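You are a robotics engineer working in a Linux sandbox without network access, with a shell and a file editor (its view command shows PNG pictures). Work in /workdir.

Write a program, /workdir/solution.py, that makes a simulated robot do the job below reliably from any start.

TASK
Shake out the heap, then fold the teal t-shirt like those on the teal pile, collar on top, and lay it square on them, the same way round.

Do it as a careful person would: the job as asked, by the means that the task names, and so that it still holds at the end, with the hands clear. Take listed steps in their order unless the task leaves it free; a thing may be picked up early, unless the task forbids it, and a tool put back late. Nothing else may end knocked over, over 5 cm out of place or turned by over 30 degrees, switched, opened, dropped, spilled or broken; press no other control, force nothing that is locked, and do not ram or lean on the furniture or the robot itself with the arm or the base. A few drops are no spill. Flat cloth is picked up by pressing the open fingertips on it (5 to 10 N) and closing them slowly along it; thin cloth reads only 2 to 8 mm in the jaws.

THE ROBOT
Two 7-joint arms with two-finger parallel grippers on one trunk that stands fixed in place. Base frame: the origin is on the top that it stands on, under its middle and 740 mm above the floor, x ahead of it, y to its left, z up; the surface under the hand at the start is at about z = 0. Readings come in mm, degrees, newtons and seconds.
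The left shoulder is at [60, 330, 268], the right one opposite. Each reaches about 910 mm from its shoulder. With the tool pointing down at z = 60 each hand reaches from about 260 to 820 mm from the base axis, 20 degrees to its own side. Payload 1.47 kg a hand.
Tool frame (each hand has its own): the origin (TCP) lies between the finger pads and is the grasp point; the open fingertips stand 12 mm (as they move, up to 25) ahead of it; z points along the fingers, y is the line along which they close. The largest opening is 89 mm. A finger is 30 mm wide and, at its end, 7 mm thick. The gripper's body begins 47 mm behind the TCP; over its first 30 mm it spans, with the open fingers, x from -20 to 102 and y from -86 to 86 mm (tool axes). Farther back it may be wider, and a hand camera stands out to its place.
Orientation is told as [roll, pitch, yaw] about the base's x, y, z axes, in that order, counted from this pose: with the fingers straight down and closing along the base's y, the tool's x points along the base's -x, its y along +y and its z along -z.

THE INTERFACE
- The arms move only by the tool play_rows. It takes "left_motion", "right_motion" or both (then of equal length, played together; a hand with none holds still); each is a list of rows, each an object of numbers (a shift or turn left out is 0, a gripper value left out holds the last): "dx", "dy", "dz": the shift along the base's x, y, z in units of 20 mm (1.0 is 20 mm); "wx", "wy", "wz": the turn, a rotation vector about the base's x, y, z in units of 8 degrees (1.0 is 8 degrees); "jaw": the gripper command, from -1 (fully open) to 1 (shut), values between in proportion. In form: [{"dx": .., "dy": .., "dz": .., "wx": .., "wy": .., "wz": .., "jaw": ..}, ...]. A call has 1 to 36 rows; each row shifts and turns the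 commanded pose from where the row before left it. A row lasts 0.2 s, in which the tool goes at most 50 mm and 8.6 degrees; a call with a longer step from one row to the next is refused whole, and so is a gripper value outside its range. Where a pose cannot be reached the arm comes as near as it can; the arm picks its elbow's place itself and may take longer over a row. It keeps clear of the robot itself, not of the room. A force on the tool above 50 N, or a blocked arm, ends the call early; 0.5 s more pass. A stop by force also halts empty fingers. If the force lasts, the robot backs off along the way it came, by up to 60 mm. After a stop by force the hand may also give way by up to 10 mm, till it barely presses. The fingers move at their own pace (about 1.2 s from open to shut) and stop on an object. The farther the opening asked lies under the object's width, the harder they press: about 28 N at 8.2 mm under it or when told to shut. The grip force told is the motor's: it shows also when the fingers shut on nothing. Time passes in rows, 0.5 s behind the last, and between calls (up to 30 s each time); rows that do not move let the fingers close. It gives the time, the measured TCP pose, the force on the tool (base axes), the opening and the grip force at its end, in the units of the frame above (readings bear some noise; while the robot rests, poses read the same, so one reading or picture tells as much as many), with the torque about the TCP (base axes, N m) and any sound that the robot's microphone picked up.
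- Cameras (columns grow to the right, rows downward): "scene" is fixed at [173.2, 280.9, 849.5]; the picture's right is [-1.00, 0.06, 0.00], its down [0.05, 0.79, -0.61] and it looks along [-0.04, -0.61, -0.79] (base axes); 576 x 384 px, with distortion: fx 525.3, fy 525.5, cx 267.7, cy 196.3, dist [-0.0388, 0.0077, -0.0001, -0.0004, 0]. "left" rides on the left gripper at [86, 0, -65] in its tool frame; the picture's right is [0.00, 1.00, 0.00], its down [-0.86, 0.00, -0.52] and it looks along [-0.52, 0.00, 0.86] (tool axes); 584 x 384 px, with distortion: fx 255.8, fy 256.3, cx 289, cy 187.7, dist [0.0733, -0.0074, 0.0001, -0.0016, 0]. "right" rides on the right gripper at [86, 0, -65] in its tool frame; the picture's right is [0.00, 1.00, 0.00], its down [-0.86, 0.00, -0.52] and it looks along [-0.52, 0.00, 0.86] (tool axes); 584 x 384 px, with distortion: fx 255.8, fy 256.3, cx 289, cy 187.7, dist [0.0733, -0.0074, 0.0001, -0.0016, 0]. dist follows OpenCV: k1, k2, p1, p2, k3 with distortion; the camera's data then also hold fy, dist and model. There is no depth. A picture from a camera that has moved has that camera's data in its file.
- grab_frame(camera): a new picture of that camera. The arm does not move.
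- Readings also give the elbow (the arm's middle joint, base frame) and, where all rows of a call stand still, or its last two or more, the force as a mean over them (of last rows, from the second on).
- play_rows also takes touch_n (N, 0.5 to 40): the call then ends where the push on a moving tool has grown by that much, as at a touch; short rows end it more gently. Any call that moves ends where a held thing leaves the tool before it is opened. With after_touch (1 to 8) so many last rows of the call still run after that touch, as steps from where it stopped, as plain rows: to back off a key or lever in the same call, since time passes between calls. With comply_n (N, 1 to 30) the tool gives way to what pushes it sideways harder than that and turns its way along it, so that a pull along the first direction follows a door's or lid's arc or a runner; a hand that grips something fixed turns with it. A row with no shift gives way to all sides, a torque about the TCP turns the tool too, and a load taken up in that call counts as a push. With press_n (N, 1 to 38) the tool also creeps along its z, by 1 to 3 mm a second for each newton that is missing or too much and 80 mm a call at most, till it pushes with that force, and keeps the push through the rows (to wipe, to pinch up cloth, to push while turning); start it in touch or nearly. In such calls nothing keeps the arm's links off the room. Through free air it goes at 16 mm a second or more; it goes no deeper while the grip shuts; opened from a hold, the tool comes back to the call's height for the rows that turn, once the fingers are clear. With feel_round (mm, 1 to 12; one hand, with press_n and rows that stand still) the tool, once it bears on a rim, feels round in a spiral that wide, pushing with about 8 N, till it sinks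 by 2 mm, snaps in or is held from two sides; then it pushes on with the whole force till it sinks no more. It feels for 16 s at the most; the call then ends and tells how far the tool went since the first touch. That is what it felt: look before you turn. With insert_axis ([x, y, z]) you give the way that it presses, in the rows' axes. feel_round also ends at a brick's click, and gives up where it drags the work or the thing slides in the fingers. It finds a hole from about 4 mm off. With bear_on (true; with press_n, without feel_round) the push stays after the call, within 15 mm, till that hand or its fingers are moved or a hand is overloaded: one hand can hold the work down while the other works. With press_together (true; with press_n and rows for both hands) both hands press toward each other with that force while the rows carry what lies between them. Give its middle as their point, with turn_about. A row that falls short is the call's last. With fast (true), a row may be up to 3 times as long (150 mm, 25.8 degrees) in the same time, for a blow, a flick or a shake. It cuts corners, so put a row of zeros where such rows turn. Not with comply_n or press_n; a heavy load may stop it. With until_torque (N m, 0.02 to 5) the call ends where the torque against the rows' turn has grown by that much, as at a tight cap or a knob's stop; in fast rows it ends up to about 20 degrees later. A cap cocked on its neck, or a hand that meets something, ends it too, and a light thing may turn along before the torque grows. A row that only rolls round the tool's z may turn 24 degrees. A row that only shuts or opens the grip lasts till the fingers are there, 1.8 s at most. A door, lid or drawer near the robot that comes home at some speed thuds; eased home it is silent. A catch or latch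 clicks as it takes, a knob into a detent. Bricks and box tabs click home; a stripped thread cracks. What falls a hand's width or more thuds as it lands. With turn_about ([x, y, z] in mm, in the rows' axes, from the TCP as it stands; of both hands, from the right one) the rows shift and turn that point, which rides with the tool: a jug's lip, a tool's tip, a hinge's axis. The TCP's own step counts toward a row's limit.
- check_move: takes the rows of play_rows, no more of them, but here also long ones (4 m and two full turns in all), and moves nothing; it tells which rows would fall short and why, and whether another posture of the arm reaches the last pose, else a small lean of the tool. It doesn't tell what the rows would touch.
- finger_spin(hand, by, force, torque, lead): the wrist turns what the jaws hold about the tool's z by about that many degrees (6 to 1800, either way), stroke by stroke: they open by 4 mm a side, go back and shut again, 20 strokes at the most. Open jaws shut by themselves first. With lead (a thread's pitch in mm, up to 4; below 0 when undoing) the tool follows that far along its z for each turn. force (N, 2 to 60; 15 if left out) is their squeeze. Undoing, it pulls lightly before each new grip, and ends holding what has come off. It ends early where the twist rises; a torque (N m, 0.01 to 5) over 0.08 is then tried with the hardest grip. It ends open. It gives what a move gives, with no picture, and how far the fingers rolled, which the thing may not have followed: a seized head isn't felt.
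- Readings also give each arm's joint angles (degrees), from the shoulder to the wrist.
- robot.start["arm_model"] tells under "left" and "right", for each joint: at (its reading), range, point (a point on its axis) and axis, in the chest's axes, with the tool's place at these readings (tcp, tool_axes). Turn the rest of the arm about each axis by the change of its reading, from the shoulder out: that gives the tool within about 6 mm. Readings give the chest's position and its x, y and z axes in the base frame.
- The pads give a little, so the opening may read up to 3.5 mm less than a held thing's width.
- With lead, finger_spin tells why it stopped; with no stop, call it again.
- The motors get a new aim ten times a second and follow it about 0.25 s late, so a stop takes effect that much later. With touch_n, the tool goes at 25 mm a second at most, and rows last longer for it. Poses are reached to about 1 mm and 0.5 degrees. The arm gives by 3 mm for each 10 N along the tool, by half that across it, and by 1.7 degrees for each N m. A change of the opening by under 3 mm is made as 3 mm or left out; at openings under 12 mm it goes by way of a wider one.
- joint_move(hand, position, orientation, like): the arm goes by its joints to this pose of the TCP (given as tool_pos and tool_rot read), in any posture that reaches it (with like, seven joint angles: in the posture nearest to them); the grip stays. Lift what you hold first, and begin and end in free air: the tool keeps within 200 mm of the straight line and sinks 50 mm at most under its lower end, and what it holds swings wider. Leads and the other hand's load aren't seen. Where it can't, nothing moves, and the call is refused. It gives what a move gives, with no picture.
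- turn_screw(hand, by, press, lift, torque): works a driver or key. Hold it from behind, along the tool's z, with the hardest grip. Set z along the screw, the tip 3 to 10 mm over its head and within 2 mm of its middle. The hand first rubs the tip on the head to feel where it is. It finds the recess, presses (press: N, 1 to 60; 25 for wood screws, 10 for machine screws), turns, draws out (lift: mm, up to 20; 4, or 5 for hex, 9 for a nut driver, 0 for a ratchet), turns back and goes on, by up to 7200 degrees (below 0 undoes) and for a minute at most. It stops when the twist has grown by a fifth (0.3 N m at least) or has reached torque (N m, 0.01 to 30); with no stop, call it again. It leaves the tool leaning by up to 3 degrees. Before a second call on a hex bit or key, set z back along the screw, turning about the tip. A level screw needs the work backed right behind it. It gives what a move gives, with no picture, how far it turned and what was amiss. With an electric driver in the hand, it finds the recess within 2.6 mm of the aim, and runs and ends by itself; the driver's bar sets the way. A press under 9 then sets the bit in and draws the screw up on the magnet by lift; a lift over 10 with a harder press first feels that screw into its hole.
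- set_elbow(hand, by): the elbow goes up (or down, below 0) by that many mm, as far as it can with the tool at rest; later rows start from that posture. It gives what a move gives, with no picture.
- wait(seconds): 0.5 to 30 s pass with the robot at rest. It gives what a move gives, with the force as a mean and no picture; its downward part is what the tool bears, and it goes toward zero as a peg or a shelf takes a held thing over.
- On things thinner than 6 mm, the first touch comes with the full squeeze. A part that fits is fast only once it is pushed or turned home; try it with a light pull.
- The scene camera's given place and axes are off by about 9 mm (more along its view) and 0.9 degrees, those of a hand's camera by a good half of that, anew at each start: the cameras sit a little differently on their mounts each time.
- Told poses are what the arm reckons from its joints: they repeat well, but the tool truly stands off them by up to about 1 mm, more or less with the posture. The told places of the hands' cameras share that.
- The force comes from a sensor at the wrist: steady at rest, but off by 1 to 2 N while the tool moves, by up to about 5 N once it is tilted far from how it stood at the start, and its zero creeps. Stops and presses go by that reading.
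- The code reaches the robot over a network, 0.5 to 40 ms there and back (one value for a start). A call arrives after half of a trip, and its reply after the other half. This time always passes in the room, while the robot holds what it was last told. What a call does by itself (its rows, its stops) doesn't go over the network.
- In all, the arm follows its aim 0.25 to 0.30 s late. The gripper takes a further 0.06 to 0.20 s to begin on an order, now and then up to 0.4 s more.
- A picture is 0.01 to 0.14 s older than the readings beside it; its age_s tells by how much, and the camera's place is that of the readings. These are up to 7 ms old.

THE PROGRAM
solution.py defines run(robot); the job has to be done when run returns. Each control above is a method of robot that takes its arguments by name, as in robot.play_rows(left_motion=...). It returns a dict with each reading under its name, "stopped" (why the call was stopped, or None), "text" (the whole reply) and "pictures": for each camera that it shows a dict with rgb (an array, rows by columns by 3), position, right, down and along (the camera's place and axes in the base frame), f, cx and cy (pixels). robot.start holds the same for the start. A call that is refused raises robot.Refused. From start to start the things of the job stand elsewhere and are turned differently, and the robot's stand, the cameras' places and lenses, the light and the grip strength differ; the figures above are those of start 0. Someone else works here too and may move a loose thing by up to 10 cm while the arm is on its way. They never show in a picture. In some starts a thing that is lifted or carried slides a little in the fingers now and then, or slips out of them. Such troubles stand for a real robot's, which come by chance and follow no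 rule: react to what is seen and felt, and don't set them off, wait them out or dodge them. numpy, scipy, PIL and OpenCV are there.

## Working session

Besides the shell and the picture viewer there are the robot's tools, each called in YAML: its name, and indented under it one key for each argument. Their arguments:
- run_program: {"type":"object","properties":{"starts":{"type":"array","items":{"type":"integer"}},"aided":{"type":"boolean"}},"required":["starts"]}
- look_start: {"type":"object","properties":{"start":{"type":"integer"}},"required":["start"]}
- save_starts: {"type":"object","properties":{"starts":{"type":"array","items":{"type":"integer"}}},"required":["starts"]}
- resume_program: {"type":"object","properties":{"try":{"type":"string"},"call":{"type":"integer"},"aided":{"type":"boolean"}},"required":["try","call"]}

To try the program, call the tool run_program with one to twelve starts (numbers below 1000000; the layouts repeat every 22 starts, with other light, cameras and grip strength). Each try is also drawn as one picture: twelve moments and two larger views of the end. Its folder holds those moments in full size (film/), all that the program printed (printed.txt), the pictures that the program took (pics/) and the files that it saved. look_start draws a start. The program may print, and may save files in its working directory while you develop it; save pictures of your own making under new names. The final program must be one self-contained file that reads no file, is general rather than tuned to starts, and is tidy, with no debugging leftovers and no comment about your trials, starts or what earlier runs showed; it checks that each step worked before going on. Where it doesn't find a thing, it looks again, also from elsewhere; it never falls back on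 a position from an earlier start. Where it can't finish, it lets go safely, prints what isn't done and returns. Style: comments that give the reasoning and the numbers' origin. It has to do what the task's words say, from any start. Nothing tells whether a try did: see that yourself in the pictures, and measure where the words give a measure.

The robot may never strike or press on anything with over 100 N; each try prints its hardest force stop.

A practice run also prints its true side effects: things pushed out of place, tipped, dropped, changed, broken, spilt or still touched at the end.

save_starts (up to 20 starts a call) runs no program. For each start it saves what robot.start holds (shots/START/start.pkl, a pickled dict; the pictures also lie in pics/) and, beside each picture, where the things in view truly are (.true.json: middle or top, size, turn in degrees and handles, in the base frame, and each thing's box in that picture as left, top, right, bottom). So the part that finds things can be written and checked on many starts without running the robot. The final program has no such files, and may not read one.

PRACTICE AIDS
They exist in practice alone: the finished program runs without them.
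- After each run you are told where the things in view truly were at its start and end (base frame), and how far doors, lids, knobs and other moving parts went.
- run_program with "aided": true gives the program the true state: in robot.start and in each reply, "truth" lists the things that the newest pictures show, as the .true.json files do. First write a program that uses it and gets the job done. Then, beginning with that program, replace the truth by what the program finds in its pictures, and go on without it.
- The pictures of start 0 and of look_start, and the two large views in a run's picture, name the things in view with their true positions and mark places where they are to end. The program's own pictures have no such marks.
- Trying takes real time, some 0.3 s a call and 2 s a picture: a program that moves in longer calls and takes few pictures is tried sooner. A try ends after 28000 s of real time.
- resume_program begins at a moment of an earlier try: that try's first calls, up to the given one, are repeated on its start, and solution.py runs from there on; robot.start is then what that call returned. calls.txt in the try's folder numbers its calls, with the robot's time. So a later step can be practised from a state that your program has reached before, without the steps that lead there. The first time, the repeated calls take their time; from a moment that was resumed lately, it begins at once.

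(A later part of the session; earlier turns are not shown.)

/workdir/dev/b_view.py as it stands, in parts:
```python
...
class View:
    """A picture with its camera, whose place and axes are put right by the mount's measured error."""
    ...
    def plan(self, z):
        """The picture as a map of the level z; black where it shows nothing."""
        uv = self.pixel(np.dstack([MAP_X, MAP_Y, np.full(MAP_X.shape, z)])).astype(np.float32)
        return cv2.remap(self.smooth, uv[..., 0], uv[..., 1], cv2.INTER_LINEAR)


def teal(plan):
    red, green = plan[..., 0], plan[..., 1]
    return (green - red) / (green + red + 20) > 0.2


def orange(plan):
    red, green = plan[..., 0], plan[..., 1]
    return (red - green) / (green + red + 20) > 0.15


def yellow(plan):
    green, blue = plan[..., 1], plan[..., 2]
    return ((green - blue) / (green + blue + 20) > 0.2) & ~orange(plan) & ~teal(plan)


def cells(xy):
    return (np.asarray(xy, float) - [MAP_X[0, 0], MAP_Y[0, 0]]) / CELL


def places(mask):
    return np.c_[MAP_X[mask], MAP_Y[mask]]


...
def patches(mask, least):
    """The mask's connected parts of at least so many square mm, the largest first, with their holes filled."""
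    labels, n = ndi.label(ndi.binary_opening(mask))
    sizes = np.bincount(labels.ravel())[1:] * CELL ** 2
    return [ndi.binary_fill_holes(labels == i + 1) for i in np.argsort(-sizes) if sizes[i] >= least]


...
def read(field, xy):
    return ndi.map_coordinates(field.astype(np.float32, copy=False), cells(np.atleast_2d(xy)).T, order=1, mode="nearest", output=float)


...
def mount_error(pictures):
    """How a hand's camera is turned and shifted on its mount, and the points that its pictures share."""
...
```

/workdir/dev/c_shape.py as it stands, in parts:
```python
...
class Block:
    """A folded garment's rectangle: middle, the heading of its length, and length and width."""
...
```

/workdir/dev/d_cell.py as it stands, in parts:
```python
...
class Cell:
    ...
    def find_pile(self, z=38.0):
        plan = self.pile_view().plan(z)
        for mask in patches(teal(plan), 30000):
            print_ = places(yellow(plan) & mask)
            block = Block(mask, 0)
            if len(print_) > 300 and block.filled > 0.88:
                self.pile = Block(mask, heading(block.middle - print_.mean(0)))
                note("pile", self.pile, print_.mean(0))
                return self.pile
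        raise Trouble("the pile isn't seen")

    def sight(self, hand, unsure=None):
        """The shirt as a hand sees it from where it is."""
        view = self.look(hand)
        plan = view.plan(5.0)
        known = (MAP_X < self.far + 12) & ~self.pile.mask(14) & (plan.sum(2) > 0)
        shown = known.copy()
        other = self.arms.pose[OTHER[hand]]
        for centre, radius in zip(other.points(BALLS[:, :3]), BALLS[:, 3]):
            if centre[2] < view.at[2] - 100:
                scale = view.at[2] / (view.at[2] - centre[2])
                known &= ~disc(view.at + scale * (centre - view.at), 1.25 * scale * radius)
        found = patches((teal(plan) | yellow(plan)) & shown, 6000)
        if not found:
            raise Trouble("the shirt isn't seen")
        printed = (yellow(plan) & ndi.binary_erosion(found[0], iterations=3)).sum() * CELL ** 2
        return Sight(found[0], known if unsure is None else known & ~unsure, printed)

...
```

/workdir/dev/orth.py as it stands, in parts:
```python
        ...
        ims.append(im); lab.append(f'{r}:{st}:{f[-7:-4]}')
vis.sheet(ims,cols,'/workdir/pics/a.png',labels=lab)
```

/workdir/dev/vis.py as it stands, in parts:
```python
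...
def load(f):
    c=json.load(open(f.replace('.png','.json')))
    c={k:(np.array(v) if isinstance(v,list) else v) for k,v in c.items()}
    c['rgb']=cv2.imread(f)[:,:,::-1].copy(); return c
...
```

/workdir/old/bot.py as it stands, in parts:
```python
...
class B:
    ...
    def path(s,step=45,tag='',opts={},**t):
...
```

```bash
cd /workdir; cat dev/e_job.py; cat dev/dbg.py dev/mock.py
```

```text
from d_cell import *

HALF = 107.0
HANG_Z = 535.0


def on_side(u, v, side):
    return np.array([side * u, v], float)


def corner_grip(tip, outward):
    return Grip(tip - 20 * outward, heading(outward) + 90, 40, 52)


class Job(Cell):
    def __init__(self, robot):
        super().__init__(robot)
        self.matcher = Matcher()
        self.line = None
        self.towel_home = None
        self.flap_on_top = False

    # ---- the towel
    def find_towel(self, near):
        found = patches(orange(self.look("left").plan(25.0)) & disc(near, 260), 5000)
        return places(found[0]).mean(0) if found else None

    def move_towel(self, source, goal):
        arms, grasp = self.arms, Pose(at(source, 36), 90)
        arms.go({"left": [grasp.but(z=200), grasp.but(z=90), grasp]}, {"left": OPEN})
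        arms.fingers({"left": 0})
        ends = [grasp.but(p=at(p - [30, 0], 130)) for p in (source, goal)]
        arms.go({"left": ends + [grasp.but(p=at(goal, 70)), grasp.but(p=at(goal, 42))]})
        arms.fingers({"left": OPEN})
        arms.go({"left": grasp.but(p=at(goal, 170))})

    def clear_towel(self):
        self.arms.go({"left": overhead("left"), "right": ready("right")})
        self.towel_home = self.find_towel([self.far - 100, 0])
        self.parking = np.array([self.far - 130, 460])
        note("towel", self.towel_home)
        self.move_towel(self.towel_home, self.parking)

    def return_towel(self):
        self.withdraw({"left": looking_down(at(self.parking + [0, -20], 330), 90), "right": ready("right")})
        self.move_towel(self.find_towel(self.parking), self.towel_home)
        self.arms.go({"left": overhead("left")})
        note("towel back", self.find_towel(self.towel_home), self.towel_home)

    # ---- shaking out
    def shake(self):
        self.arms.play({h: [{"dz": -4}, {"dz": 4}] * 3 + [{}] for h in self.held}, fast=True)
        self.check_grips()

    def trail_path(self, hand, pose):
        s, x = SIDE[hand], min(300, self.far - 170)
        return [pose.back(60), Pose([x, 0.5 * pose.p[1], 330], 90 * s, (0, -10 * s)), Pose([x, -40 * s, 660], 90 * s, (0, -50 * s))]

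    def trail(self):
        """Shakes the shirt by one hand and draws it out along the table."""
        arms, (hand,) = self.arms, self.held
        s, x = SIDE[hand], min(300, self.far - 170)
        aside = Pose([330, -380 * s, 400], -90 * s, (0, 20 * s))
        path = self.trail_path(hand, arms.pose[hand])
        self.withdraw({OTHER[hand]: aside})
        arms.go({hand: path})
        self.shake()
        arms.go({hand: [Pose([x, -200 * s, 560], 90 * s, (0, -50 * s)), Pose([x, 60 * s, 400], 90 * s, (0, -35 * s)),
                        Pose([x, 300 * s, 130], 90 * s, (0, -15 * s))]})
        self.line = None

    def hang_paths(self, poses, span=None):
        a, b = (poses[h].p[:2] for h in HANDS)
        span = max(norm(a - b), 245) if span is None else span
        paths = {h: [poses[h].back(70)] for h in HANDS}
        for s, z in ((0.25, 210), (0.65, 360), (1, HANG_Z)):
            middle = (1 - s) * (a + b) / 2 + s * np.array([self.far - 45, self.centre_y()])
            half = ((1 - s) * norm(a - b) + s * span) / 2 * way(90 + (1 - s) * wrap(heading(a - b) - 90))
            for h in HANDS:
                paths[h].append(poses[h].toward(Pose(poses[h].p, 90 * SIDE[h]), s).but(p=at(middle + SIDE[h] * half, z)))
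        return paths

    def centre_y(self):
        pile = places(self.pile.mask(0))
        return float(np.clip(pile[:, 1].max() + 262, 0, 30))

    def span(self):
        return norm(self.arms.pose["left"].p - self.arms.pose["right"].p)

    def hang(self):
        arms = self.arms
        arms.go(self.hang_paths(arms.pose))
        self.check_grips()
        apart = (610 - self.span()) / 2
        slack = arms.move({h: arms.pose[h].but(by=[0, SIDE[h] * apart, 0]) for h in HANDS}, step=5, touch_n=1.5)
        self.check_grips()
        if slack:
            raise Trouble("the shirt doesn't come taut")
        arms.go({h: arms.pose[h].but(by=[0, -SIDE[h] * 7, 0]) for h in HANDS})
        self.shake()

    def lay(self, depth, hem_hand=None):
        arms, span = self.arms, self.span()
        depth = depth or (350 if span > 440 else 460)
        start = self.far - 20
        tilt = 0 if hem_hand is None else 22 * SIDE[hem_hand]
        for keep_off in (0, 15, 35, 60, 100, 150):
            y = {h: self.centre_y() + SIDE[h] * span / 2 + 0.4 * tilt for h in HANDS}
            least = max(np.interp(abs(y[h]), [150, 200, 222, 240, 260], [80, 82, 125, 200, 225]) - SIDE[h] * tilt for h in HANDS)
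            end = max(least + keep_off, start - depth - 25)
            rest = max(0, depth - (start - end))
            paths = {}
            for h in HANDS:
                def pose(x, z, lean):
                    return Pose([x + SIDE[h] * tilt, y[h], z], 90 * SIDE[h], lean)
                lean = np.array([0, SIDE[h] * np.clip((250 - norm([end + SIDE[h] * tilt, y[h]] - arms.foot[h])) / 4.5, 0, 25)])
                paths[h] = [pose(start, depth + 5, (0, 0)), pose((start + end) / 2 - 12, (depth + rest) / 2 + 15, lean / 2),
                            pose(end + 8, rest + 50, lean), pose(end + 8, 42, lean)]
            if arms.can({h: p + [p[-1].back(90)] for h, p in paths.items()}):
                break
        else:
            raise Trouble("no room to lay the shirt down")
        note("lay", span, depth, end, rest)
        arms.go(paths, step=36)
        self.check_grips()
        self.line = {h: arms.pose[h].p[:2] - [rest + 20, 0] for h in HANDS}
        self.slack = rest

    def look_down(self):
        hand = OTHER[self.held[0]] if self.held else "left"
        goals = {hand: overhead(hand)} if self.held else {"left": overhead("left"), "right": ready("right")}
        if any(norm(self.arms.pose[h].p - goal.p) > 5 for h, goal in goals.items()):
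            self.withdraw(goals)
        unsure = None
        if self.line and self.slack > 30:
            unsure = MAP_X < max(p[0] for p in self.line.values()) + self.slack + 40
        return self.sight(hand, unsure)

    def pairs(self, sight, lie):
        """Holds that a lie offers, the best first: name, shirt points to pinch, depth of the hanging shirt."""
        kept = lie.crease()[HANDS.index(self.held[0])] if self.held else None
        sides = sorted((1, -1), key=lambda s: -lie.beyond(on_side(HALF, 240, s))[0, 0])
        for s in sides:
            yield "fold", [on_side(HALF, LENGTH - 22, s), on_side(HALF, 50, s)], HALF + CUFF_TOP[0]
        for s in sides:
            if kept is not None and norm(kept - on_side(*HEM, s)) < 90:
                yield "side", [on_side(HALF, 50, s)], 400
            yield "side", [on_side(145, LENGTH - 22, s), on_side(HALF, 50, s)], 400
        for s in sides:
            if kept is not None and s * kept[0] > 40 and kept[1] < 220:
                yield "side", [on_side(145, LENGTH - 22, s)], min(s * kept[0], 230) + 250
        yield "hem", [on_side(150, LENGTH - 22, s) for s in sides], 450

    def try_pair(self, grips):
        """Pinches with one hand or both, so that both hold the shirt; says whether the arms could."""
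        if len(grips) == 1:
            keeper = self.held[0]
            orders = [{OTHER[keeper]: grips[0]}]
        else:
            orders = [dict(zip(HANDS, order)) for order in (grips, grips[::-1])]
        for order in orders:
            xy = {h: order[h].xy if h in order else self.arms.pose[h].p[:2] for h in HANDS}
            turn = wrap(heading(xy["left"] - xy["right"]) - 90)
            if abs(turn) > 100 or norm(xy["left"] - xy["right"]) < 235:
                continue
            if len(order) == 2 and self.held:
                keeper = self.held[0]
                self.let_go([keeper])
                self.withdraw({keeper: ready(keeper)})
            poses = self.plan_pinch(order, {h: 90 * SIDE[h] + turn for h in order}, self.hang_paths)
            if poses:
                self.pinch(poses, order)
                return True
        return False

    def take_known(self, sight, lie):
        for name, points, depth in self.pairs(sight, lie):
            if len(points) == 1 and not self.held:
                continue
            spots = [lie.spot(sight, uv) for uv in points]
            if any(xy is None for xy in spots):
                continue
            across = [heading(lie.direction(uv, [1, 0] if name != "hem" else [0, 1])) for uv in points]
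            if self.try_pair([Grip(xy, a, 0 if name == "fold" else 40) for xy, a in zip(spots, across)]):
                note("hold", name, points)
                hem = [xy for uv, xy in zip(points, spots) if uv[1] > 400]
                nearest = min(HANDS, key=lambda h: norm(self.arms.pose[h].p[:2] - (hem or spots)[0]))
                self.hang()
                self.lay(depth, None if name == "hem" else nearest if hem else OTHER[nearest])
                self.let_go(self.held[:1] if name == "hem" else HANDS)
                self.flap_on_top = name == "fold" and lie.direction(points[0], [points[0][0], 0])[0] > 0.7
                return True
        return False

    def take_corner(self, sight):
        """Takes the most promising corner with the free hand, or with the nearer one."""
        corners = sight.corners()
        if self.held:
            keeper = self.held[0]
            kept = self.arms.pose[keeper].p
            pull = 0.3 if self.line else 1.0
            corners.sort(key=lambda c: -(pull * norm(at(c[0], 0) - kept) + 70 * min(c[2], 1.2) + (0.6 * c[0][0] if self.line else 0)))
            note("corners", [(np.round(c[0]).tolist(), round(c[2], 2)) for c in corners])
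            for tip, outward, _ in corners[:3]:
                if self.try_pair([corner_grip(tip, outward)]):
                    self.hang()
                    self.lay(None)
                    self.let_go([keeper])
                    return
            self.put_down()
        middle = places(sight.mask).mean(0)
        corners.sort(key=lambda c: -(norm(c[0] - middle) + 70 * min(c[2], 1.2)))
        for tip, outward, _ in corners[:6]:
            for hand in HANDS if tip[1] > -170 else HANDS[::-1]:
                grips = {hand: corner_grip(tip, outward)}
                poses = self.plan_pinch(grips, {hand: 90 * SIDE[hand]}, lambda p: {hand: self.trail_path(hand, p[hand])[:2]})
                if poses:
                    self.pinch(poses, grips)
                    return self.trail()
        raise Trouble("no corner of the shirt is in reach")

    def put_down(self):
        """Lowers whatever the hands hold and lets go of it."""
        arms = self.arms
        low = {h: arms.pose[h].but(z=70) for h in self.held if arms.pose[h].p[2] > 100 and arms.gap(h) > 1.2}
        for pose in low.values():
            pose.p[0] = np.clip(pose.p[0], 240, self.far - 130)
            pose.p[1] = np.clip(pose.p[1], -200, 260)
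            pose.lean *= 0
        if low and arms.can(low):
            arms.move(low)
        self.let_go(HANDS)
        self.withdraw({h: ready(h) for h in HANDS})

    def first_fold_done(self, sight, lie):
        ends = lie.crease()
        note("first fold?", ends.tolist(), sight.printed, self.flap_on_top)
        return (self.flap_on_top and sight.printed < 150 and lie.match > 0.88 and ends[0, 0] * ends[1, 0] > 0
                and np.abs(np.abs(ends[:, 0]) - HALF).max() < 30)

    def spread(self):
        for _ in range(14):
            try:
                sight = self.look_down()
                lie = self.matcher.fit(sight, *self.line.values()) if self.line else None
                note("lie", sight, lie)
                if lie and self.first_fold_done(sight, lie):
                    return sight, lie
                self.flap_on_top = False
                if not (lie and lie.match > 0.8 and self.take_known(sight, lie)):
                    self.take_corner(sight)
            except Trouble as why:
                note("trouble", why)
                self.line, self.flap_on_top = None, False
                self.put_down()
        raise Trouble("the shirt didn't come to lie open")

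    # ---- folding
    def fold_over(self, grips, goals, lean):
        """Pinches, carries each grip over on an arc to its goal and lets go there."""
        def arcs(poses):
            paths = {}
            for h in HANDS:
                a, b = poses[h], goals[h]
                radius = norm(b - a.p[:2]) / 2
                end = Pose(at(b, 42), a.yaw, lean[h])
                paths[h] = [a.toward(end, (1 - np.cos(t)) / 2).but(by=0.8 * radius * np.sin(t) * UP)
                            for t in np.radians(np.arange(22.5, 181, 22.5))]
            return paths

        turn = wrap(heading(grips["left"].xy - grips["right"].xy) - 90)
        poses = self.plan_pinch(grips, {h: 90 * SIDE[h] + turn for h in HANDS},
                                lambda p: {h: path + [path[-1].back(90)] for h, path in arcs(p).items()})
        if not poses:
            raise Trouble("the arms can't make the fold")
        self.pinch(poses, grips)
        self.arms.go(arcs(poses), step=24)
        self.check_grips()
        self.let_go(HANDS, 40)

    def second_fold(self, sight, lie):
        side = -np.sign(lie.crease()[0, 0])
        points = [on_side(157, LENGTH - 24, side), on_side(240, 124, side)]
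        spots = [lie.spot(sight, uv) for uv in points]
        if any(xy is None for xy in spots):
            raise Trouble("the shirt's free side doesn't lie flat")
        out = lie.direction(points[0], [side, 0])
        first = np.abs(lie.crease()[:, 0]).mean()
        half = HALF + 0.3 * (HALF - first)
        grips = [Grip(spots[0], heading(out), 0, 44), Grip(spots[1], heading(out) + 90, 40, 48)]
        goals = [xy - out * (2 * (abs(uv[0]) - half) - 12) for xy, uv in zip(spots, points)]
        hands = HANDS if spots[0][1] > spots[1][1] else HANDS[::-1]
        self.fold_over(dict(zip(hands, grips)), dict(zip(hands, goals)), dict.fromkeys(HANDS, 15 * out))
        self.line = None
        strip = Block(self.look_down().mask, heading(lie.direction(MIDDLE, [0, -1])))
        note("strip", strip)
        return strip

    def half_fold(self, strip):
        collar = strip.frame[:, 0]
        near_hand = "left" if collar[1] < 0 else "right"
        grips, goals, lean = {}, {}, {}
        for aside in (1, -1):
            hand = near_hand if aside * strip.frame[0, 1] < 0 else OTHER[near_hand]
            aside *= strip.size[1] / 2 - 22
            grips[hand] = Grip(strip.point(20 - strip.size[0] / 2, aside), strip.heading, 0, 52)
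            goals[hand] = strip.point(strip.size[0] / 2 - 34, aside)
            lean[hand] = 20 * collar if hand == near_hand and goals[hand][0] < 190 else np.zeros(2)
        self.fold_over(grips, goals, lean)
        packet = Block(self.look_down().mask, strip.heading)
        note("packet", packet)
        return packet

    def carry(self, packet):
        arms, pile = self.arms, self.pile
        grips = {"right": Grip(packet.point(packet.size[0] / 2 - 30, 0), packet.heading, 0, 64)}
        last_yaw = pile.heading - 270
        turn = wrap(pile.heading - packet.heading - 180 + 180) - 180
        ahead, top = pile.frame[:, 0], 41

        def paths(poses):
            a = poses["right"]
            up = a.but(p=at(packet.point(0, 0), 330))
            return {"right": [a.back(40), a.toward(up, 0.5).but(by=[0, 0, 20]), up,
                              Pose([340, -330, 350], (a.yaw + last_yaw) / 2),
                              Pose([260, -520, 350], last_yaw) if pile.middle[0] < 200 else Pose([300, -380, 350], last_yaw),
                              Pose(at(pile.point(-122, 0), top + 260), last_yaw, -25 * ahead)]}

        poses = self.plan_pinch(grips, {"right": last_yaw - turn}, paths)
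        if not poses:
            raise Trouble("the arm can't carry the shirt")
        self.pinch(poses, grips)
        arms.go(paths(poses), step=35)
        self.check_grips()
        self.picture("right")
        note("scene", self.robot)
        arms.go({"right": [Pose(at(pile.point(a, 0), top + z), last_yaw, -l * ahead)
                           for a, z, l in ((-118, 225, 25), (-60, 195, 28), (40, 120, 35), (100, 35, 40))]}, step=20)
        self.let_go(["right"], 40)
        arms.go({"right": [arms.pose["right"].back(70), arms.pose["right"].back(70).but(z=280)]})
        plan = self.pile_view().plan(58.0)
        note("result", [Block(m, pile.heading) for m in patches(teal(plan), 30000)], pile)


def run(robot):
    job = Job(robot)
    note("job", job)
    try:
        job.survey()
        job.find_pile()
        job.clear_towel()
        job.carry(job.half_fold(job.second_fold(*job.spread())))
    except Trouble as why:
        print("Not done:", why)
        job.put_down()
    job.return_towel()
import time, pickle, os, sys, numpy as np
import a_base
np.set_printoptions(suppress=True,precision=1,linewidth=170,legacy='1.25')
T0=time.time(); N=[0]; TRUTH=[None]; LOG=[None]; JOB=[None]
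def note(tag,*a):
    if LOG[0] is None: LOG[0]=open('log.txt','w',buffering=1)
    f=LOG[0]
    if tag in('play','swing'):
        l=a[0].reply
        print(f"[{time.time()-T0:.0f}|{l['clock']}|c{a[0].robot._n-1}] {tag}",*a[1:],file=f)
        for h in('left','right'): print('    ',h[0],a[0].measured(h),'F',l[h+'_contact_force'],'gap',l[h+'_finger_gap'],l[h+'_grip_force'],[round(x) for x in l[h+'_joint angles']],file=f)
        ex=[x for x in l['text'].split('\n') if not x.startswith(('left_','right_','chest','clock','left joints','right joints','stops so far'))]
        if ex and not 'changed by as much' in ex[0]: print('  !! ',ex,file=f)
    elif tag=='job': JOB[0]=a[0]
    elif tag=='scene':
        r=a[0].grab_frame(camera='scene'); note('look',r['pictures']['scene'],r.get('truth'),np.zeros(6))
    elif tag=='look':
        N[0]+=1; TRUTH[0]=a[1]
        pickle.dump((a[0],a[1],a[2]),open(f'v{N[0]:03d}.pkl','wb'))
        t=[t for t in a[1] or [] if t['name']=='teal t-shirt']
        j=JOB[0]
        print('look',N[0],f'c{j.robot._n-1}' if j else '',*( [np.array(t[0]['own_corners']).astype(int).tolist(),'neck',t[0]['neck'],t[0]['lies_open']] if t else []),file=f)
        if j: pickle.dump({k:v for k,v in j.__dict__.items() if k not in('robot','arms','matcher')}|{'pose':j.arms.pose},open(f's{N[0]:03d}.pkl','wb'))
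    elif tag=='lie':
        s,l=a
        pickle.dump((np.packbits(s.mask),np.packbits(s.known),s.printed,None if l is None else (l.numbers,l.match)),open(f'l{N[0]:03d}.pkl','wb'))
        print('# lie','area',int(s.mask.sum()*4/1000),'print',s.printed,*([l.numbers,round(l.match,3),l.crease().astype(int).tolist()] if l else []),file=f)
    else: print('#',tag,*[round(float(x),2) if isinstance(x,float) else x for x in a],file=f)
def start_no(): return int(os.getcwd().split('start')[-1].split('_')[0])
a_base.HOOK[0]=note
"""A stand-in robot that only follows rows and replays saved pictures: catches crashes before a real try."""
import sys,pickle,os,numpy as np
sys.path.insert(0,'/workdir/dev')
from a_base import *
class Mock:
    class Refused(Exception): pass
    def __init__(s,start,pics):
        s.start=pickle.load(open(f'/workdir/shots/{start}/start.pkl','rb')); s.r={k:v for k,v in s.start.items() if k not in('pictures','arm_model')}; s.r['stopped']=None; s.r['text']=''; s._n=0; s.pics=list(pics)
        s.R={h:Rotation.from_euler('xyz',s.r[h+'_tool_rot'],degrees=True) for h in HANDS}
    def play_rows(s,**k):
        s._n+=1; r=dict(s.r); r['stopped']=None
        ls=[len(k[h+'_motion']) for h in HANDS if h+'_motion' in k]; assert len(set(ls))==1 and 1<=ls[0]<=36,ls
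        for h in HANDS:
            rows=k.get(h+'_motion',[])
            if 'touch_n' in k: rows=rows[:4]; r['stopped']='changed by as much'
            for w in rows:
                d=20*np.array([w.get(x,0) for x in('dx','dy','dz')]); t=8*np.array([w.get(x,0) for x in('wx','wy','wz')]); m=3 if k.get('fast') else 1
                assert norm(d)<=50*m and norm(t)<=8.6*m,(d,t)
                r[h+'_tool_pos']=list(r[h+'_tool_pos']+d); s.R[h]=Rotation.from_rotvec(t,degrees=True)*s.R[h]
                if 'jaw' in w: r[h+'_finger_gap']=max(4.5,(1-w['jaw'])/2*OPEN)
            r[h+'_tool_rot']=list(s.R[h].as_euler('xyz',degrees=True))
        r['clock']=round(r['clock']+.2*ls[0]+.55,1); s.r=r; return r
    def joint_move(s,hand,position,orientation,like):
        s._n+=1; s.r=dict(s.r); s.r[hand+'_tool_pos']=position; s.r[hand+'_tool_rot']=orientation; s.R[hand]=Rotation.from_euler('xyz',orientation,degrees=True); return s.r
    def check_move(s,**k): s._n+=1; return {'text':'every row is in reach'}
    def grab_frame(s,camera):
        s._n+=1; p=pickle.load(open(s.pics.pop(0) if len(s.pics)>1 else s.pics[0],'rb')); return {'pictures':{camera:p[0]},'truth':p[1]}
```

```bash
cd /workdir; cat dev/sheetv.py dev/orth.py dev/vis.py; ls runs | tail -20; ls runs/012_start0; cat > /tmp/t1.py <<'E'
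import sys,pickle,numpy as np,cv2
sys.path.insert(0,'/workdir/dev')
from c_shape import *
out=[]
for s in (0,3,7,9,16,21):
    p=pickle.load(open(f'/workdir/runs/012_start{s}/v011.pkl','rb'))
    v=View(p[0]); plan=v.plan(38)
    r,g,b=plan[...,0],plan[...,1],plan[...,2]
    sl=(slice(20,330),slice(30,330))
    a=(g-r)/(g+r+20); c=(g-b)/(g+b+20)
    im=np.hstack([plan[sl],np.dstack([np.clip(128+300*a[sl],0,255)]*3),np.dstack([np.clip(128+300*c[sl],0,255)]*3)])
    out.append(im)
    for m in patches(teal(plan),30000):
        print(s,Block(m,0),(yellow(plan)&m).sum(), np.percentile(a[m&~teal(plan)],[5,25,50,75]).round(2),np.percentile(c[m&~teal(plan)],[25,50,75,95]).round(2),np.percentile(c[m&teal(plan)],[5,50,95]).round(2))
cv2.imwrite('/workdir/pics/a.png',np.vstack([np.hstack(out[i:i+2]) for i in (0,2,4)])[...,::-1].astype(np.uint8))
E
python /tmp/t1.py
```

```text
import sys,glob,pickle,cv2,numpy as np
sys.path.insert(0,'/workdir/dev')
import vis
# usage: sheetv.py runprefix  list-of-v-numbers(comma) [cols] [w]
runs=sorted(glob.glob(f'/workdir/runs/{sys.argv[1]}*'))
ims=[];lab=[]
for r in runs:
    fs=sorted(glob.glob(r+'/v*.pkl'))
    if sys.argv[2]=='all': sel=fs
    else:
        sel=[]
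        for k in sys.argv[2].split(','):
            k=int(k)
            try: sel.append(fs[k-1 if k>0 else k])
            except IndexError: sel.append(None)
    for f in sel:
        if f is None: ims.append(np.zeros((384,584,3),np.uint8)); lab.append(''); continue
        ims.append(pickle.load(open(f,'rb'))[0]['rgb'][:,:,::-1].copy()); lab.append(r.split('start')[-1]+':'+f[-7:-4])
cols=int(sys.argv[3]) if len(sys.argv)>3 else 4
vis.sheet(ims,cols,'/workdir/pics/a.png',w=int(sys.argv[4]) if len(sys.argv)>4 else min(584,1800//cols),labels=lab)
import sys,glob,pickle,cv2,numpy as np
sys.path.insert(0,'/workdir/dev')
import vis
# usage: orth.py run:start:v ... [-s scale] 
args=sys.argv[1:]; s=1.0; cols=3; X=(0,620); Y=(-330,330); z=3
def opt(k):
    if k in args:
        i=args.index(k); v=args[i+1]; del args[i:i+2]; return v
s=float(opt('-s') or 1); cols=int(opt('-c') or 3); z=float(opt('-z') or 3); grid=not opt('-n')
x=opt('-x'); X=tuple(map(float,x.split(','))) if x else X
y=opt('-y'); Y=tuple(map(float,y.split(','))) if y else Y
ims=[];lab=[]
for a in args:
    r,sts,vs=a.split(':')
    for st in (sts.split(',') if sts!='*' else sorted([d.split('start')[-1] for d in glob.glob(f'/workdir/runs/{r}_start*')],key=lambda t:int(t.split('_')[0]))):
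      for v in vs.split(','):
        fs=sorted(glob.glob(f'/workdir/runs/{r}_start{st}/v*.pkl')); v=int(v)
        try: f=fs[v-1 if v>0 else v]
        except IndexError: continue
        c,t=pickle.load(open(f,'rb'))
        im=vis.ortho(c,z,X,Y,s,grid)
        im=np.clip(255*(im/max(60,np.percentile(im,85)*1.1))**.8,0,255).astype(np.uint8)
        for q in t or []:
            if q['name']=='teal t-shirt':
                for k,p in enumerate(q['own_corners']+[q['neck']]):
                    cv2.circle(im,(int((Y[1]-p[1])/s),int((X[1]-p[0])/s)),4,[(0,0,255),(0,0,255),(255,0,255),(255,0,255),(0,255,255)][k],1)
        ims.append(im); lab.append(f'{r}:{st}:{f[-7:-4]}')
vis.sheet(ims,cols,'/workdir/pics/a.png',labels=lab)
import numpy as np, cv2, json, glob, os
def load(f):
    c=json.load(open(f.replace('.png','.json')))
    c={k:(np.array(v) if isinstance(v,list) else v) for k,v in c.items()}
    c['rgb']=cv2.imread(f)[:,:,::-1].copy(); return c
def project(c,P):
    d=np.asarray(P,float)-c['position']
    z=d@c['along']; x=d@c['right']/z; y=d@c['down']/z
    k1,k2,p1,p2,k3=c['dist']; r2=x*x+y*y; g=1+k1*r2+k2*r2*r2+k3*r2**3
    u=(x*g+2*p1*x*y+p2*(r2+2*x*x))*c['f']+c['cx']; v=(y*g+p1*(r2+2*y*y)+2*p2*x*y)*c['fy']+c['cy']
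    bad=(z<=0)|(r2>3.2)
    return np.stack([np.where(bad,-1e4,u),np.where(bad,-1e4,v)],-1)
def ortho(c,z=0,x=(-200,700),y=(-800,550),s=1.5,grid=True):
    xs=np.arange(x[1],x[0],-s); ys=np.arange(y[1],y[0],-s)
    X,Y=np.meshgrid(xs,ys,indexing='ij')
    uv=project(c,np.stack([X,Y,np.full_like(X,z)],-1)).astype(np.float32)
    im=cv2.remap(c['rgb'][:,:,::-1].copy(),uv[...,0],uv[...,1],cv2.INTER_CUBIC)
    if grid:
        for gx in range(-200,801,100):
            r=int((x[1]-gx)/s)
            if 0<=r<im.shape[0]: im[r,::4]=(0,0,255); cv2.putText(im,str(gx),(0,r),0,.4,(0,0,255))
        for gy in range(-900,701,100):
            r=int((y[1]-gy)/s)
            if 0<=r<im.shape[1]: im[::4,r]=(0,0,255); cv2.putText(im,str(gy),(r,12),0,.4,(0,0,255))
    return im
def sheet(ims,cols,out,w=None,labels=None):
    if w: ims=[cv2.resize(i,(w,int(i.shape[0]*w/i.shape[1])),interpolation=cv2.INTER_AREA if w<i.shape[1] else cv2.INTER_CUBIC) for i in ims]
    H=max(i.shape[0] for i in ims);W=max(i.shape[1] for i in ims)
    rows=(len(ims)+cols-1)//cols
    S=np.zeros((rows*H,cols*W,3),np.uint8)
    for k,i in enumerate(ims):
        if i.ndim==2: i=cv2.cvtColor(i,cv2.COLOR_GRAY2BGR)
        r,c=divmod(k,cols); S[r*H:r*H+i.shape[0],c*W:c*W+i.shape[1]]=i
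        if labels: cv2.putText(S,labels[k],(c*W+3,r*H+16),0,.55,(0,255,255),2)
    cv2.imwrite(out,S)
if __name__=='__main__':
    import sys
    run=glob.glob(f'/workdir/runs/{sys.argv[1]}*')[0]
    lo=int(sys.argv[2]) if len(sys.argv)>2 else 1; hi=int(sys.argv[3]) if len(sys.argv)>3 else 9999
    cols=int(sys.argv[4]) if len(sys.argv)>4 else 3
    fs=[f for f in sorted(glob.glob(run+'/pics/*.png')) if lo<=int(os.path.basename(f).split('_')[0])<=hi]
    sheet([cv2.imread(f) for f in fs],cols,'/workdir/pics/a.png',w=min(584,1600//cols),labels=[os.path.basename(f)[:-4] for f in fs])
    print(len(fs))
009_start2
009_start21
009_start3
009_start5
009_start7
009_start8
009_start9
010_start0
010_start16
010_start2
010_start3
010_start5
010_start9
011_start2
012_start0
012_start16
012_start21
012_start3
012_start7
012_start9
calls.txt
film
film.png
log.txt
pics
printed.txt
solution.py
survey.pkl
v001.pkl
v002.pkl
v003.pkl
v004.pkl
v005.pkl
v006.pkl
v007.pkl
v008.pkl
v009.pkl
v010.pkl
v011.pklTraceback (most recent call last):
  File "/tmp/t1.py", line 14, in <module>
    print(s,Block(m,0),(yellow(plan)&m).sum(), np.percentile(a[m&~teal(plan)],[5,25,50,75]).round(2),np.percentile(c[m&~teal(plan)],[25,50,75,95]).round(2),np.percentile(c[m&teal(plan)],[5,50,95]).round(2))
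                                               ~~~~~~~~~~~~~^^^^^^^^^^^^^^^^^^^^^^^^^^^^^^^
    return _quantile_unchecked(
        a, q, axis, out, overwrite_input, method, keepdims, weights)
    return _ureduce(a,
                    func=_quantile_ureduce_func,
    ...<5 lines>...
                    overwrite_input=overwrite_input,
                    method=method)
    r = func(a, **kwargs)
    result = _quantile(arr,
                       quantiles=q,
    ...<2 lines>...
                       out=out,
                       weights=wgt)
    slices_having_nans = np.isnan(arr[-1, ...])
                                  ~~~^^^^^^^^^
IndexError: index -1 is out of bounds for axis 0 with size 0
```

View /workdir/pics/a.png

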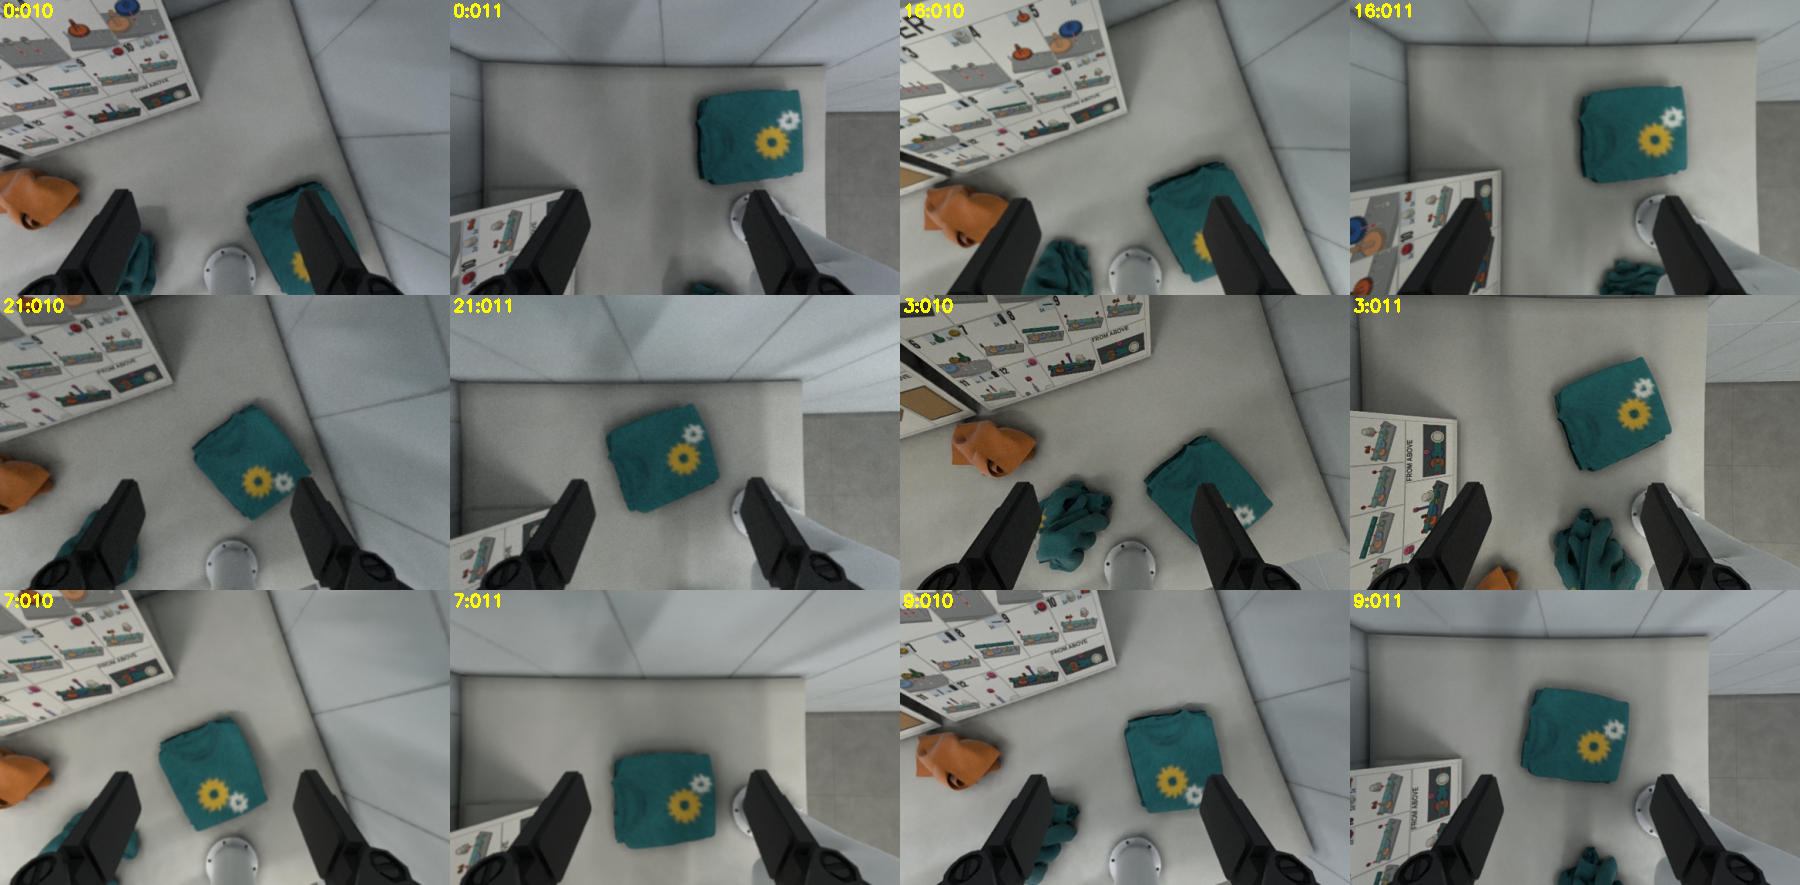

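```bash
cd /workdir; cat > /tmp/t1.py <<'E'
import sys,pickle,numpy as np,cv2
sys.path.insert(0,'/workdir/dev')
from c_shape import *
out=[]
for s in (0,3,7,9,16,21):
    p=pickle.load(open(f'/workdir/runs/012_start{s}/v011.pkl','rb'))
    v=View(p[0]); plan=v.plan(38)
    r,g,b=plan[...,0],plan[...,1],plan[...,2]
    sl=(slice(20,330),slice(30,330))
    a=(g-r)/(g+r+20); c=(g-b)/(g+b+20)
    im=np.hstack([plan[sl],np.dstack([np.clip(128+300*a[sl],0,255)]*3),np.dstack([np.clip(128+300*c[sl],0,255)]*3)])
    out.append(im)
    for m in patches(teal(plan),30000):
        print(s,Block(m,0),(yellow(plan)&m).sum(), (m&~teal(plan)).sum())
cv2.imwrite('/workdir/pics/a.png',np.vstack([np.hstack(out[i:i+2]) for i in (0,2,4)])[...,::-1].astype(np.uint8))
E
python /tmp/t1.py
```

```text
0 <[ 101. -526.] 3.2 [224. 197.] 0.82 5> 0 0
3 <[ 183. -563.] 22.6 [222. 197.] 0.83 3> 0 0
7 <[ 289. -367.] 4.5 [219. 197.] 0.81 3> 0 0
9 <[ 262. -507.] -8.1 [219. 195.] 0.82 3> 0 0
16 <[ 135. -534.] 3.8 [228. 201.] 0.82 4> 0 0
21 <[ 294. -467.] 21.3 [217. 195.] 0.82 3> 0 0
```

View /workdir/pics/a.png

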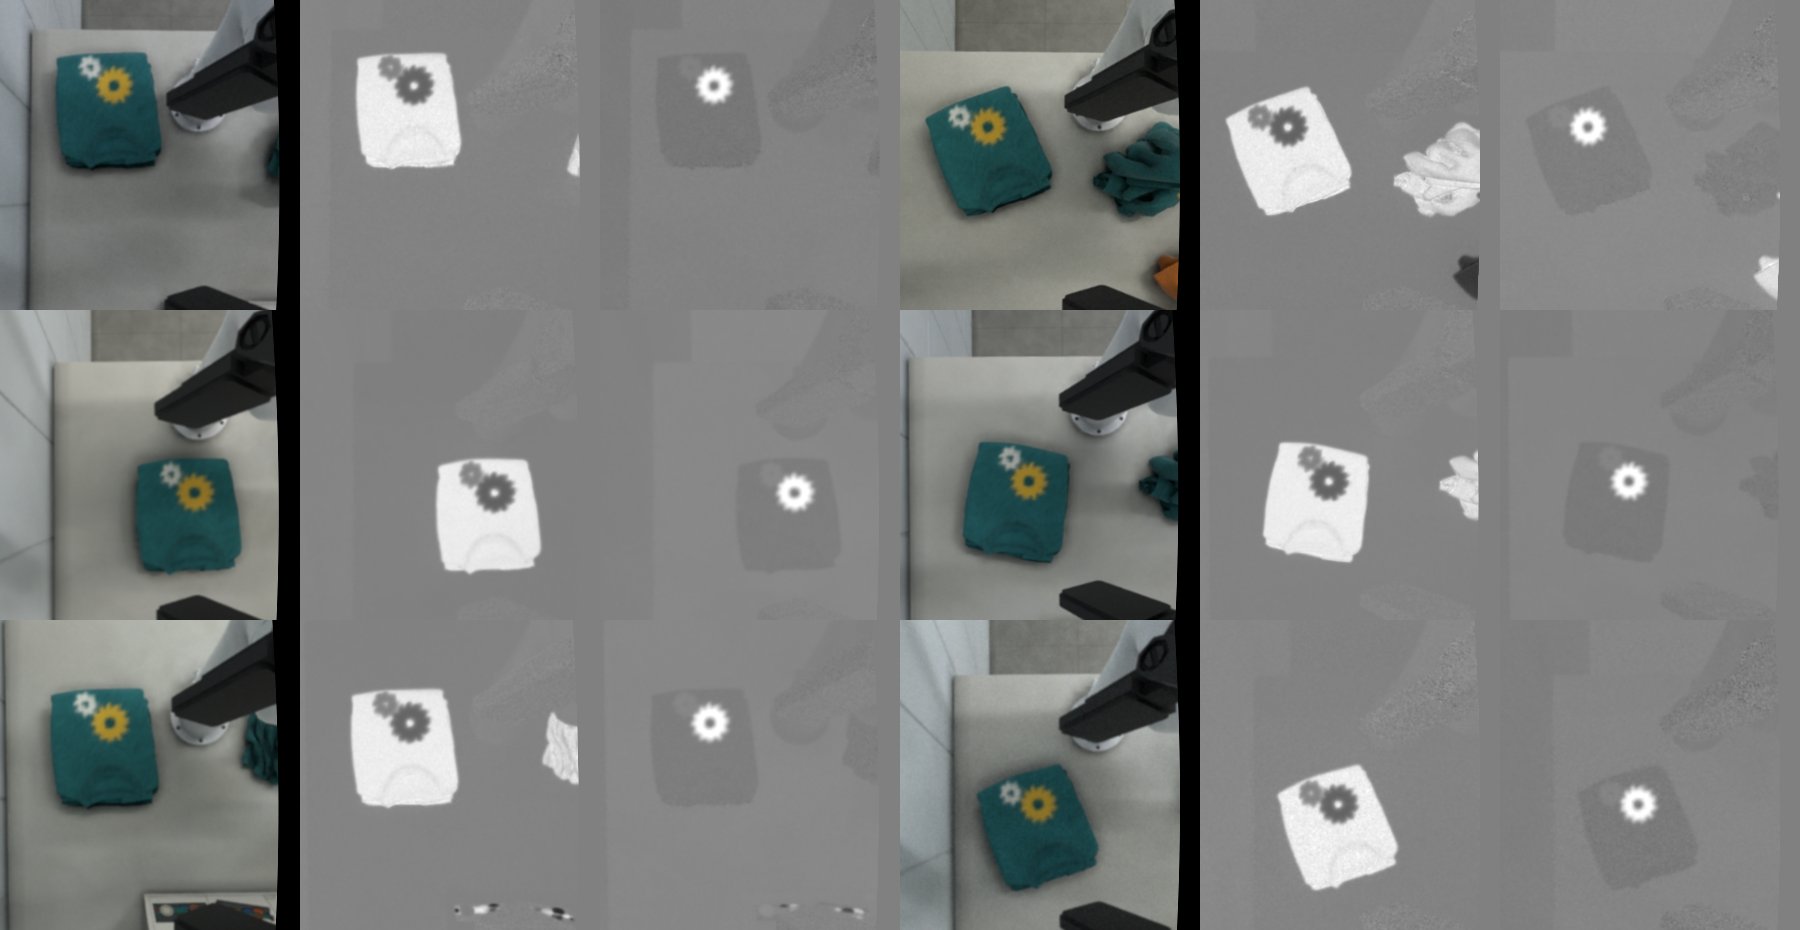

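```bash
cd /workdir; python - <<'E'
import re
s=open('dev/b_view.py').read()
s=s.replace('''    return (red - green) / (green + red + 20) > 0.15
''','''    return (red - green) / (green + red + 20) > 0.19
''')
s=s.replace('''def cells(xy):''','''def shirts(plan):
    """Teal cloth with its print, which in places comes within a few mm of a fold."""
    cloth = teal(plan)
    print_ = yellow(plan) & ndi.binary_dilation(cloth, iterations=12)
    near_print = ndi.binary_dilation(ndi.binary_opening(print_), iterations=42)
    bridged = cv2.morphologyEx(cloth.astype(np.uint8), cv2.MORPH_CLOSE, cv2.getStructuringElement(cv2.MORPH_ELLIPSE, (31, 31)))
    return cloth | print_ | (near_print & (bridged > 0))


def cells(xy):''')
open('dev/b_view.py','w').write(s)
s=open('dev/d_cell.py').read()
s=s.replace("for mask in patches(teal(plan), 30000):","for mask in patches(shirts(plan), 30000):")
s=s.replace("patches((teal(plan) | yellow(plan)) & shown, 6000)","patches(shirts(plan * shown[..., None]), 6000)")
open('dev/d_cell.py','w').write(s)
s=open('dev/e_job.py').read()
s=s.replace("patches(teal(plan), 30000)","patches(shirts(plan), 30000)")
open('dev/e_job.py','w').write(s)
E
cat > /tmp/t1.py <<'E'
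import sys,pickle,numpy as np,cv2,json,glob
sys.path.insert(0,'/workdir/dev')
from c_shape import *
out=[]
for s in (0,3,7,9,16,21):
    P=lambda k:pickle.load(open(f'/workdir/runs/012_start{s}/v{k:03d}.pkl','rb'))
    p=P(11)
    mount,_=mount_error([P(k)[0] for k in (7,8,6,9,10)])
    v=View(p[0],mount); plan=v.plan(38)
    r,g,b=plan[...,0],plan[...,1],plan[...,2]
    a=(r-g)/(g+r+20)
    for m in patches(shirts(plan),30000):
        y=yellow(plan)&m
        bl=Block(m,0)
        print(s,bl,y.sum(), np.percentile(a[y],[50,95]).round(2), np.percentile(a[orange(plan)],[25,50,75]).round(2) if orange(plan).any() else '',((places(y).mean(0)-bl.middle)@bl.frame).round())
    for f in glob.glob(f'/workdir/shots/{s}/pics/*scene*.true.json'):
        for t in json.load(open(f)) if isinstance(json.load(open(f)),list) else json.load(open(f))['things']:
            if 'pile' in t['name'] or 'folded' in t['name']: print('   ',{k:v for k,v in t.items() if k!='box'})
E
python /tmp/t1.py
```

```text
0 <[  91. -526.] 4.1 [228. 197.] 0.98 5> 814 [0.08 0.09] [0.26 0.34 0.42] [-50.  18.]
    {'name': 'folded teal t-shirt', 'centre': [84.0, -526.0, 31.0], 'size': [215.0, 244.0, 21.0], 'yaw': -84.0, 'tilt': 0, 'foot_top_z': [21.0, 41.0]}
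    {'name': 'folded teal t-shirt', 'centre': [96.0, -517.0, 10.0], 'size': [215.0, 244.0, 21.0], 'yaw': -86.0, 'tilt': 0, 'foot_top_z': [-2.0, 22.0]}
3 <[ 176. -565.] 23.2 [224. 197.] 0.99 4> 842 [0.08 0.1 ] [0.23 0.24 0.24] [-47.  18.]
    {'name': 'folded teal t-shirt', 'centre': [172.0, -565.0, 31.0], 'size': [215.0, 244.0, 21.0], 'yaw': -66.0, 'tilt': 0, 'foot_top_z': [21.0, 41.0]}
    {'name': 'folded teal t-shirt', 'centre': [180.0, -557.0, 10.0], 'size': [215.0, 244.0, 21.0], 'yaw': -68.0, 'tilt': 0, 'foot_top_z': [-2.0, 22.0]}
7 <[ 283. -367.] 5.2 [219. 196.] 0.98 4> 856 [0.08 0.1 ] [0.19 0.19 0.19] [-43.  21.]
    {'name': 'folded teal t-shirt', 'centre': [284.0, -364.0, 31.0], 'size': [215.0, 244.0, 21.0], 'yaw': -85.0, 'tilt': 0, 'foot_top_z': [21.0, 41.0]}
    {'name': 'folded teal t-shirt', 'centre': [296.0, -355.0, 10.0], 'size': [215.0, 244.0, 21.0], 'yaw': -88.0, 'tilt': 0, 'foot_top_z': [-2.0, 22.0]}
9 <[ 266. -507.] -8.1 [221. 197.] 0.99 3> 826 [0.08 0.1 ] [0.21 0.23 0.25] [-44.  19.]
    {'name': 'folded teal t-shirt', 'centre': [266.0, -506.0, 31.0], 'size': [215.0, 244.0, 21.0], 'yaw': -98.0, 'tilt': 0, 'foot_top_z': [21.0, 41.0]}
    {'name': 'folded teal t-shirt', 'centre': [275.0, -510.0, 10.0], 'size': [215.0, 244.0, 21.0], 'yaw': -100.0, 'tilt': 0, 'foot_top_z': [-2.0, 22.0]}
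16 <[ 138. -534.] 3.6 [224. 196.] 0.99 5> 827 [0.07 0.09] [0.24 0.29 0.34] [-48.  17.]
    {'name': 'folded teal t-shirt', 'centre': [131.0, -534.0, 31.0], 'size': [215.0, 244.0, 21.0], 'yaw': -85.0, 'tilt': 0, 'foot_top_z': [21.0, 41.0]}
    {'name': 'folded teal t-shirt', 'centre': [144.0, -526.0, 10.0], 'size': [215.0, 244.0, 21.0], 'yaw': -87.0, 'tilt': 0, 'foot_top_z': [-2.0, 22.0]}
21 <[ 286. -467.] 20.6 [219. 196.] 0.99 4> 821 [0.07 0.09] [0.2  0.21 0.22] [-43.  20.]
    {'name': 'folded teal t-shirt', 'centre': [287.0, -464.0, 31.0], 'size': [215.0, 244.0, 21.0], 'yaw': -69.0, 'tilt': 0, 'foot_top_z': [21.0, 41.0]}
    {'name': 'folded teal t-shirt', 'centre': [295.0, -453.0, 10.0], 'size': [215.0, 244.0, 21.0], 'yaw': -72.0, 'tilt': 0, 'foot_top_z': [-2.0, 22.0]}
```

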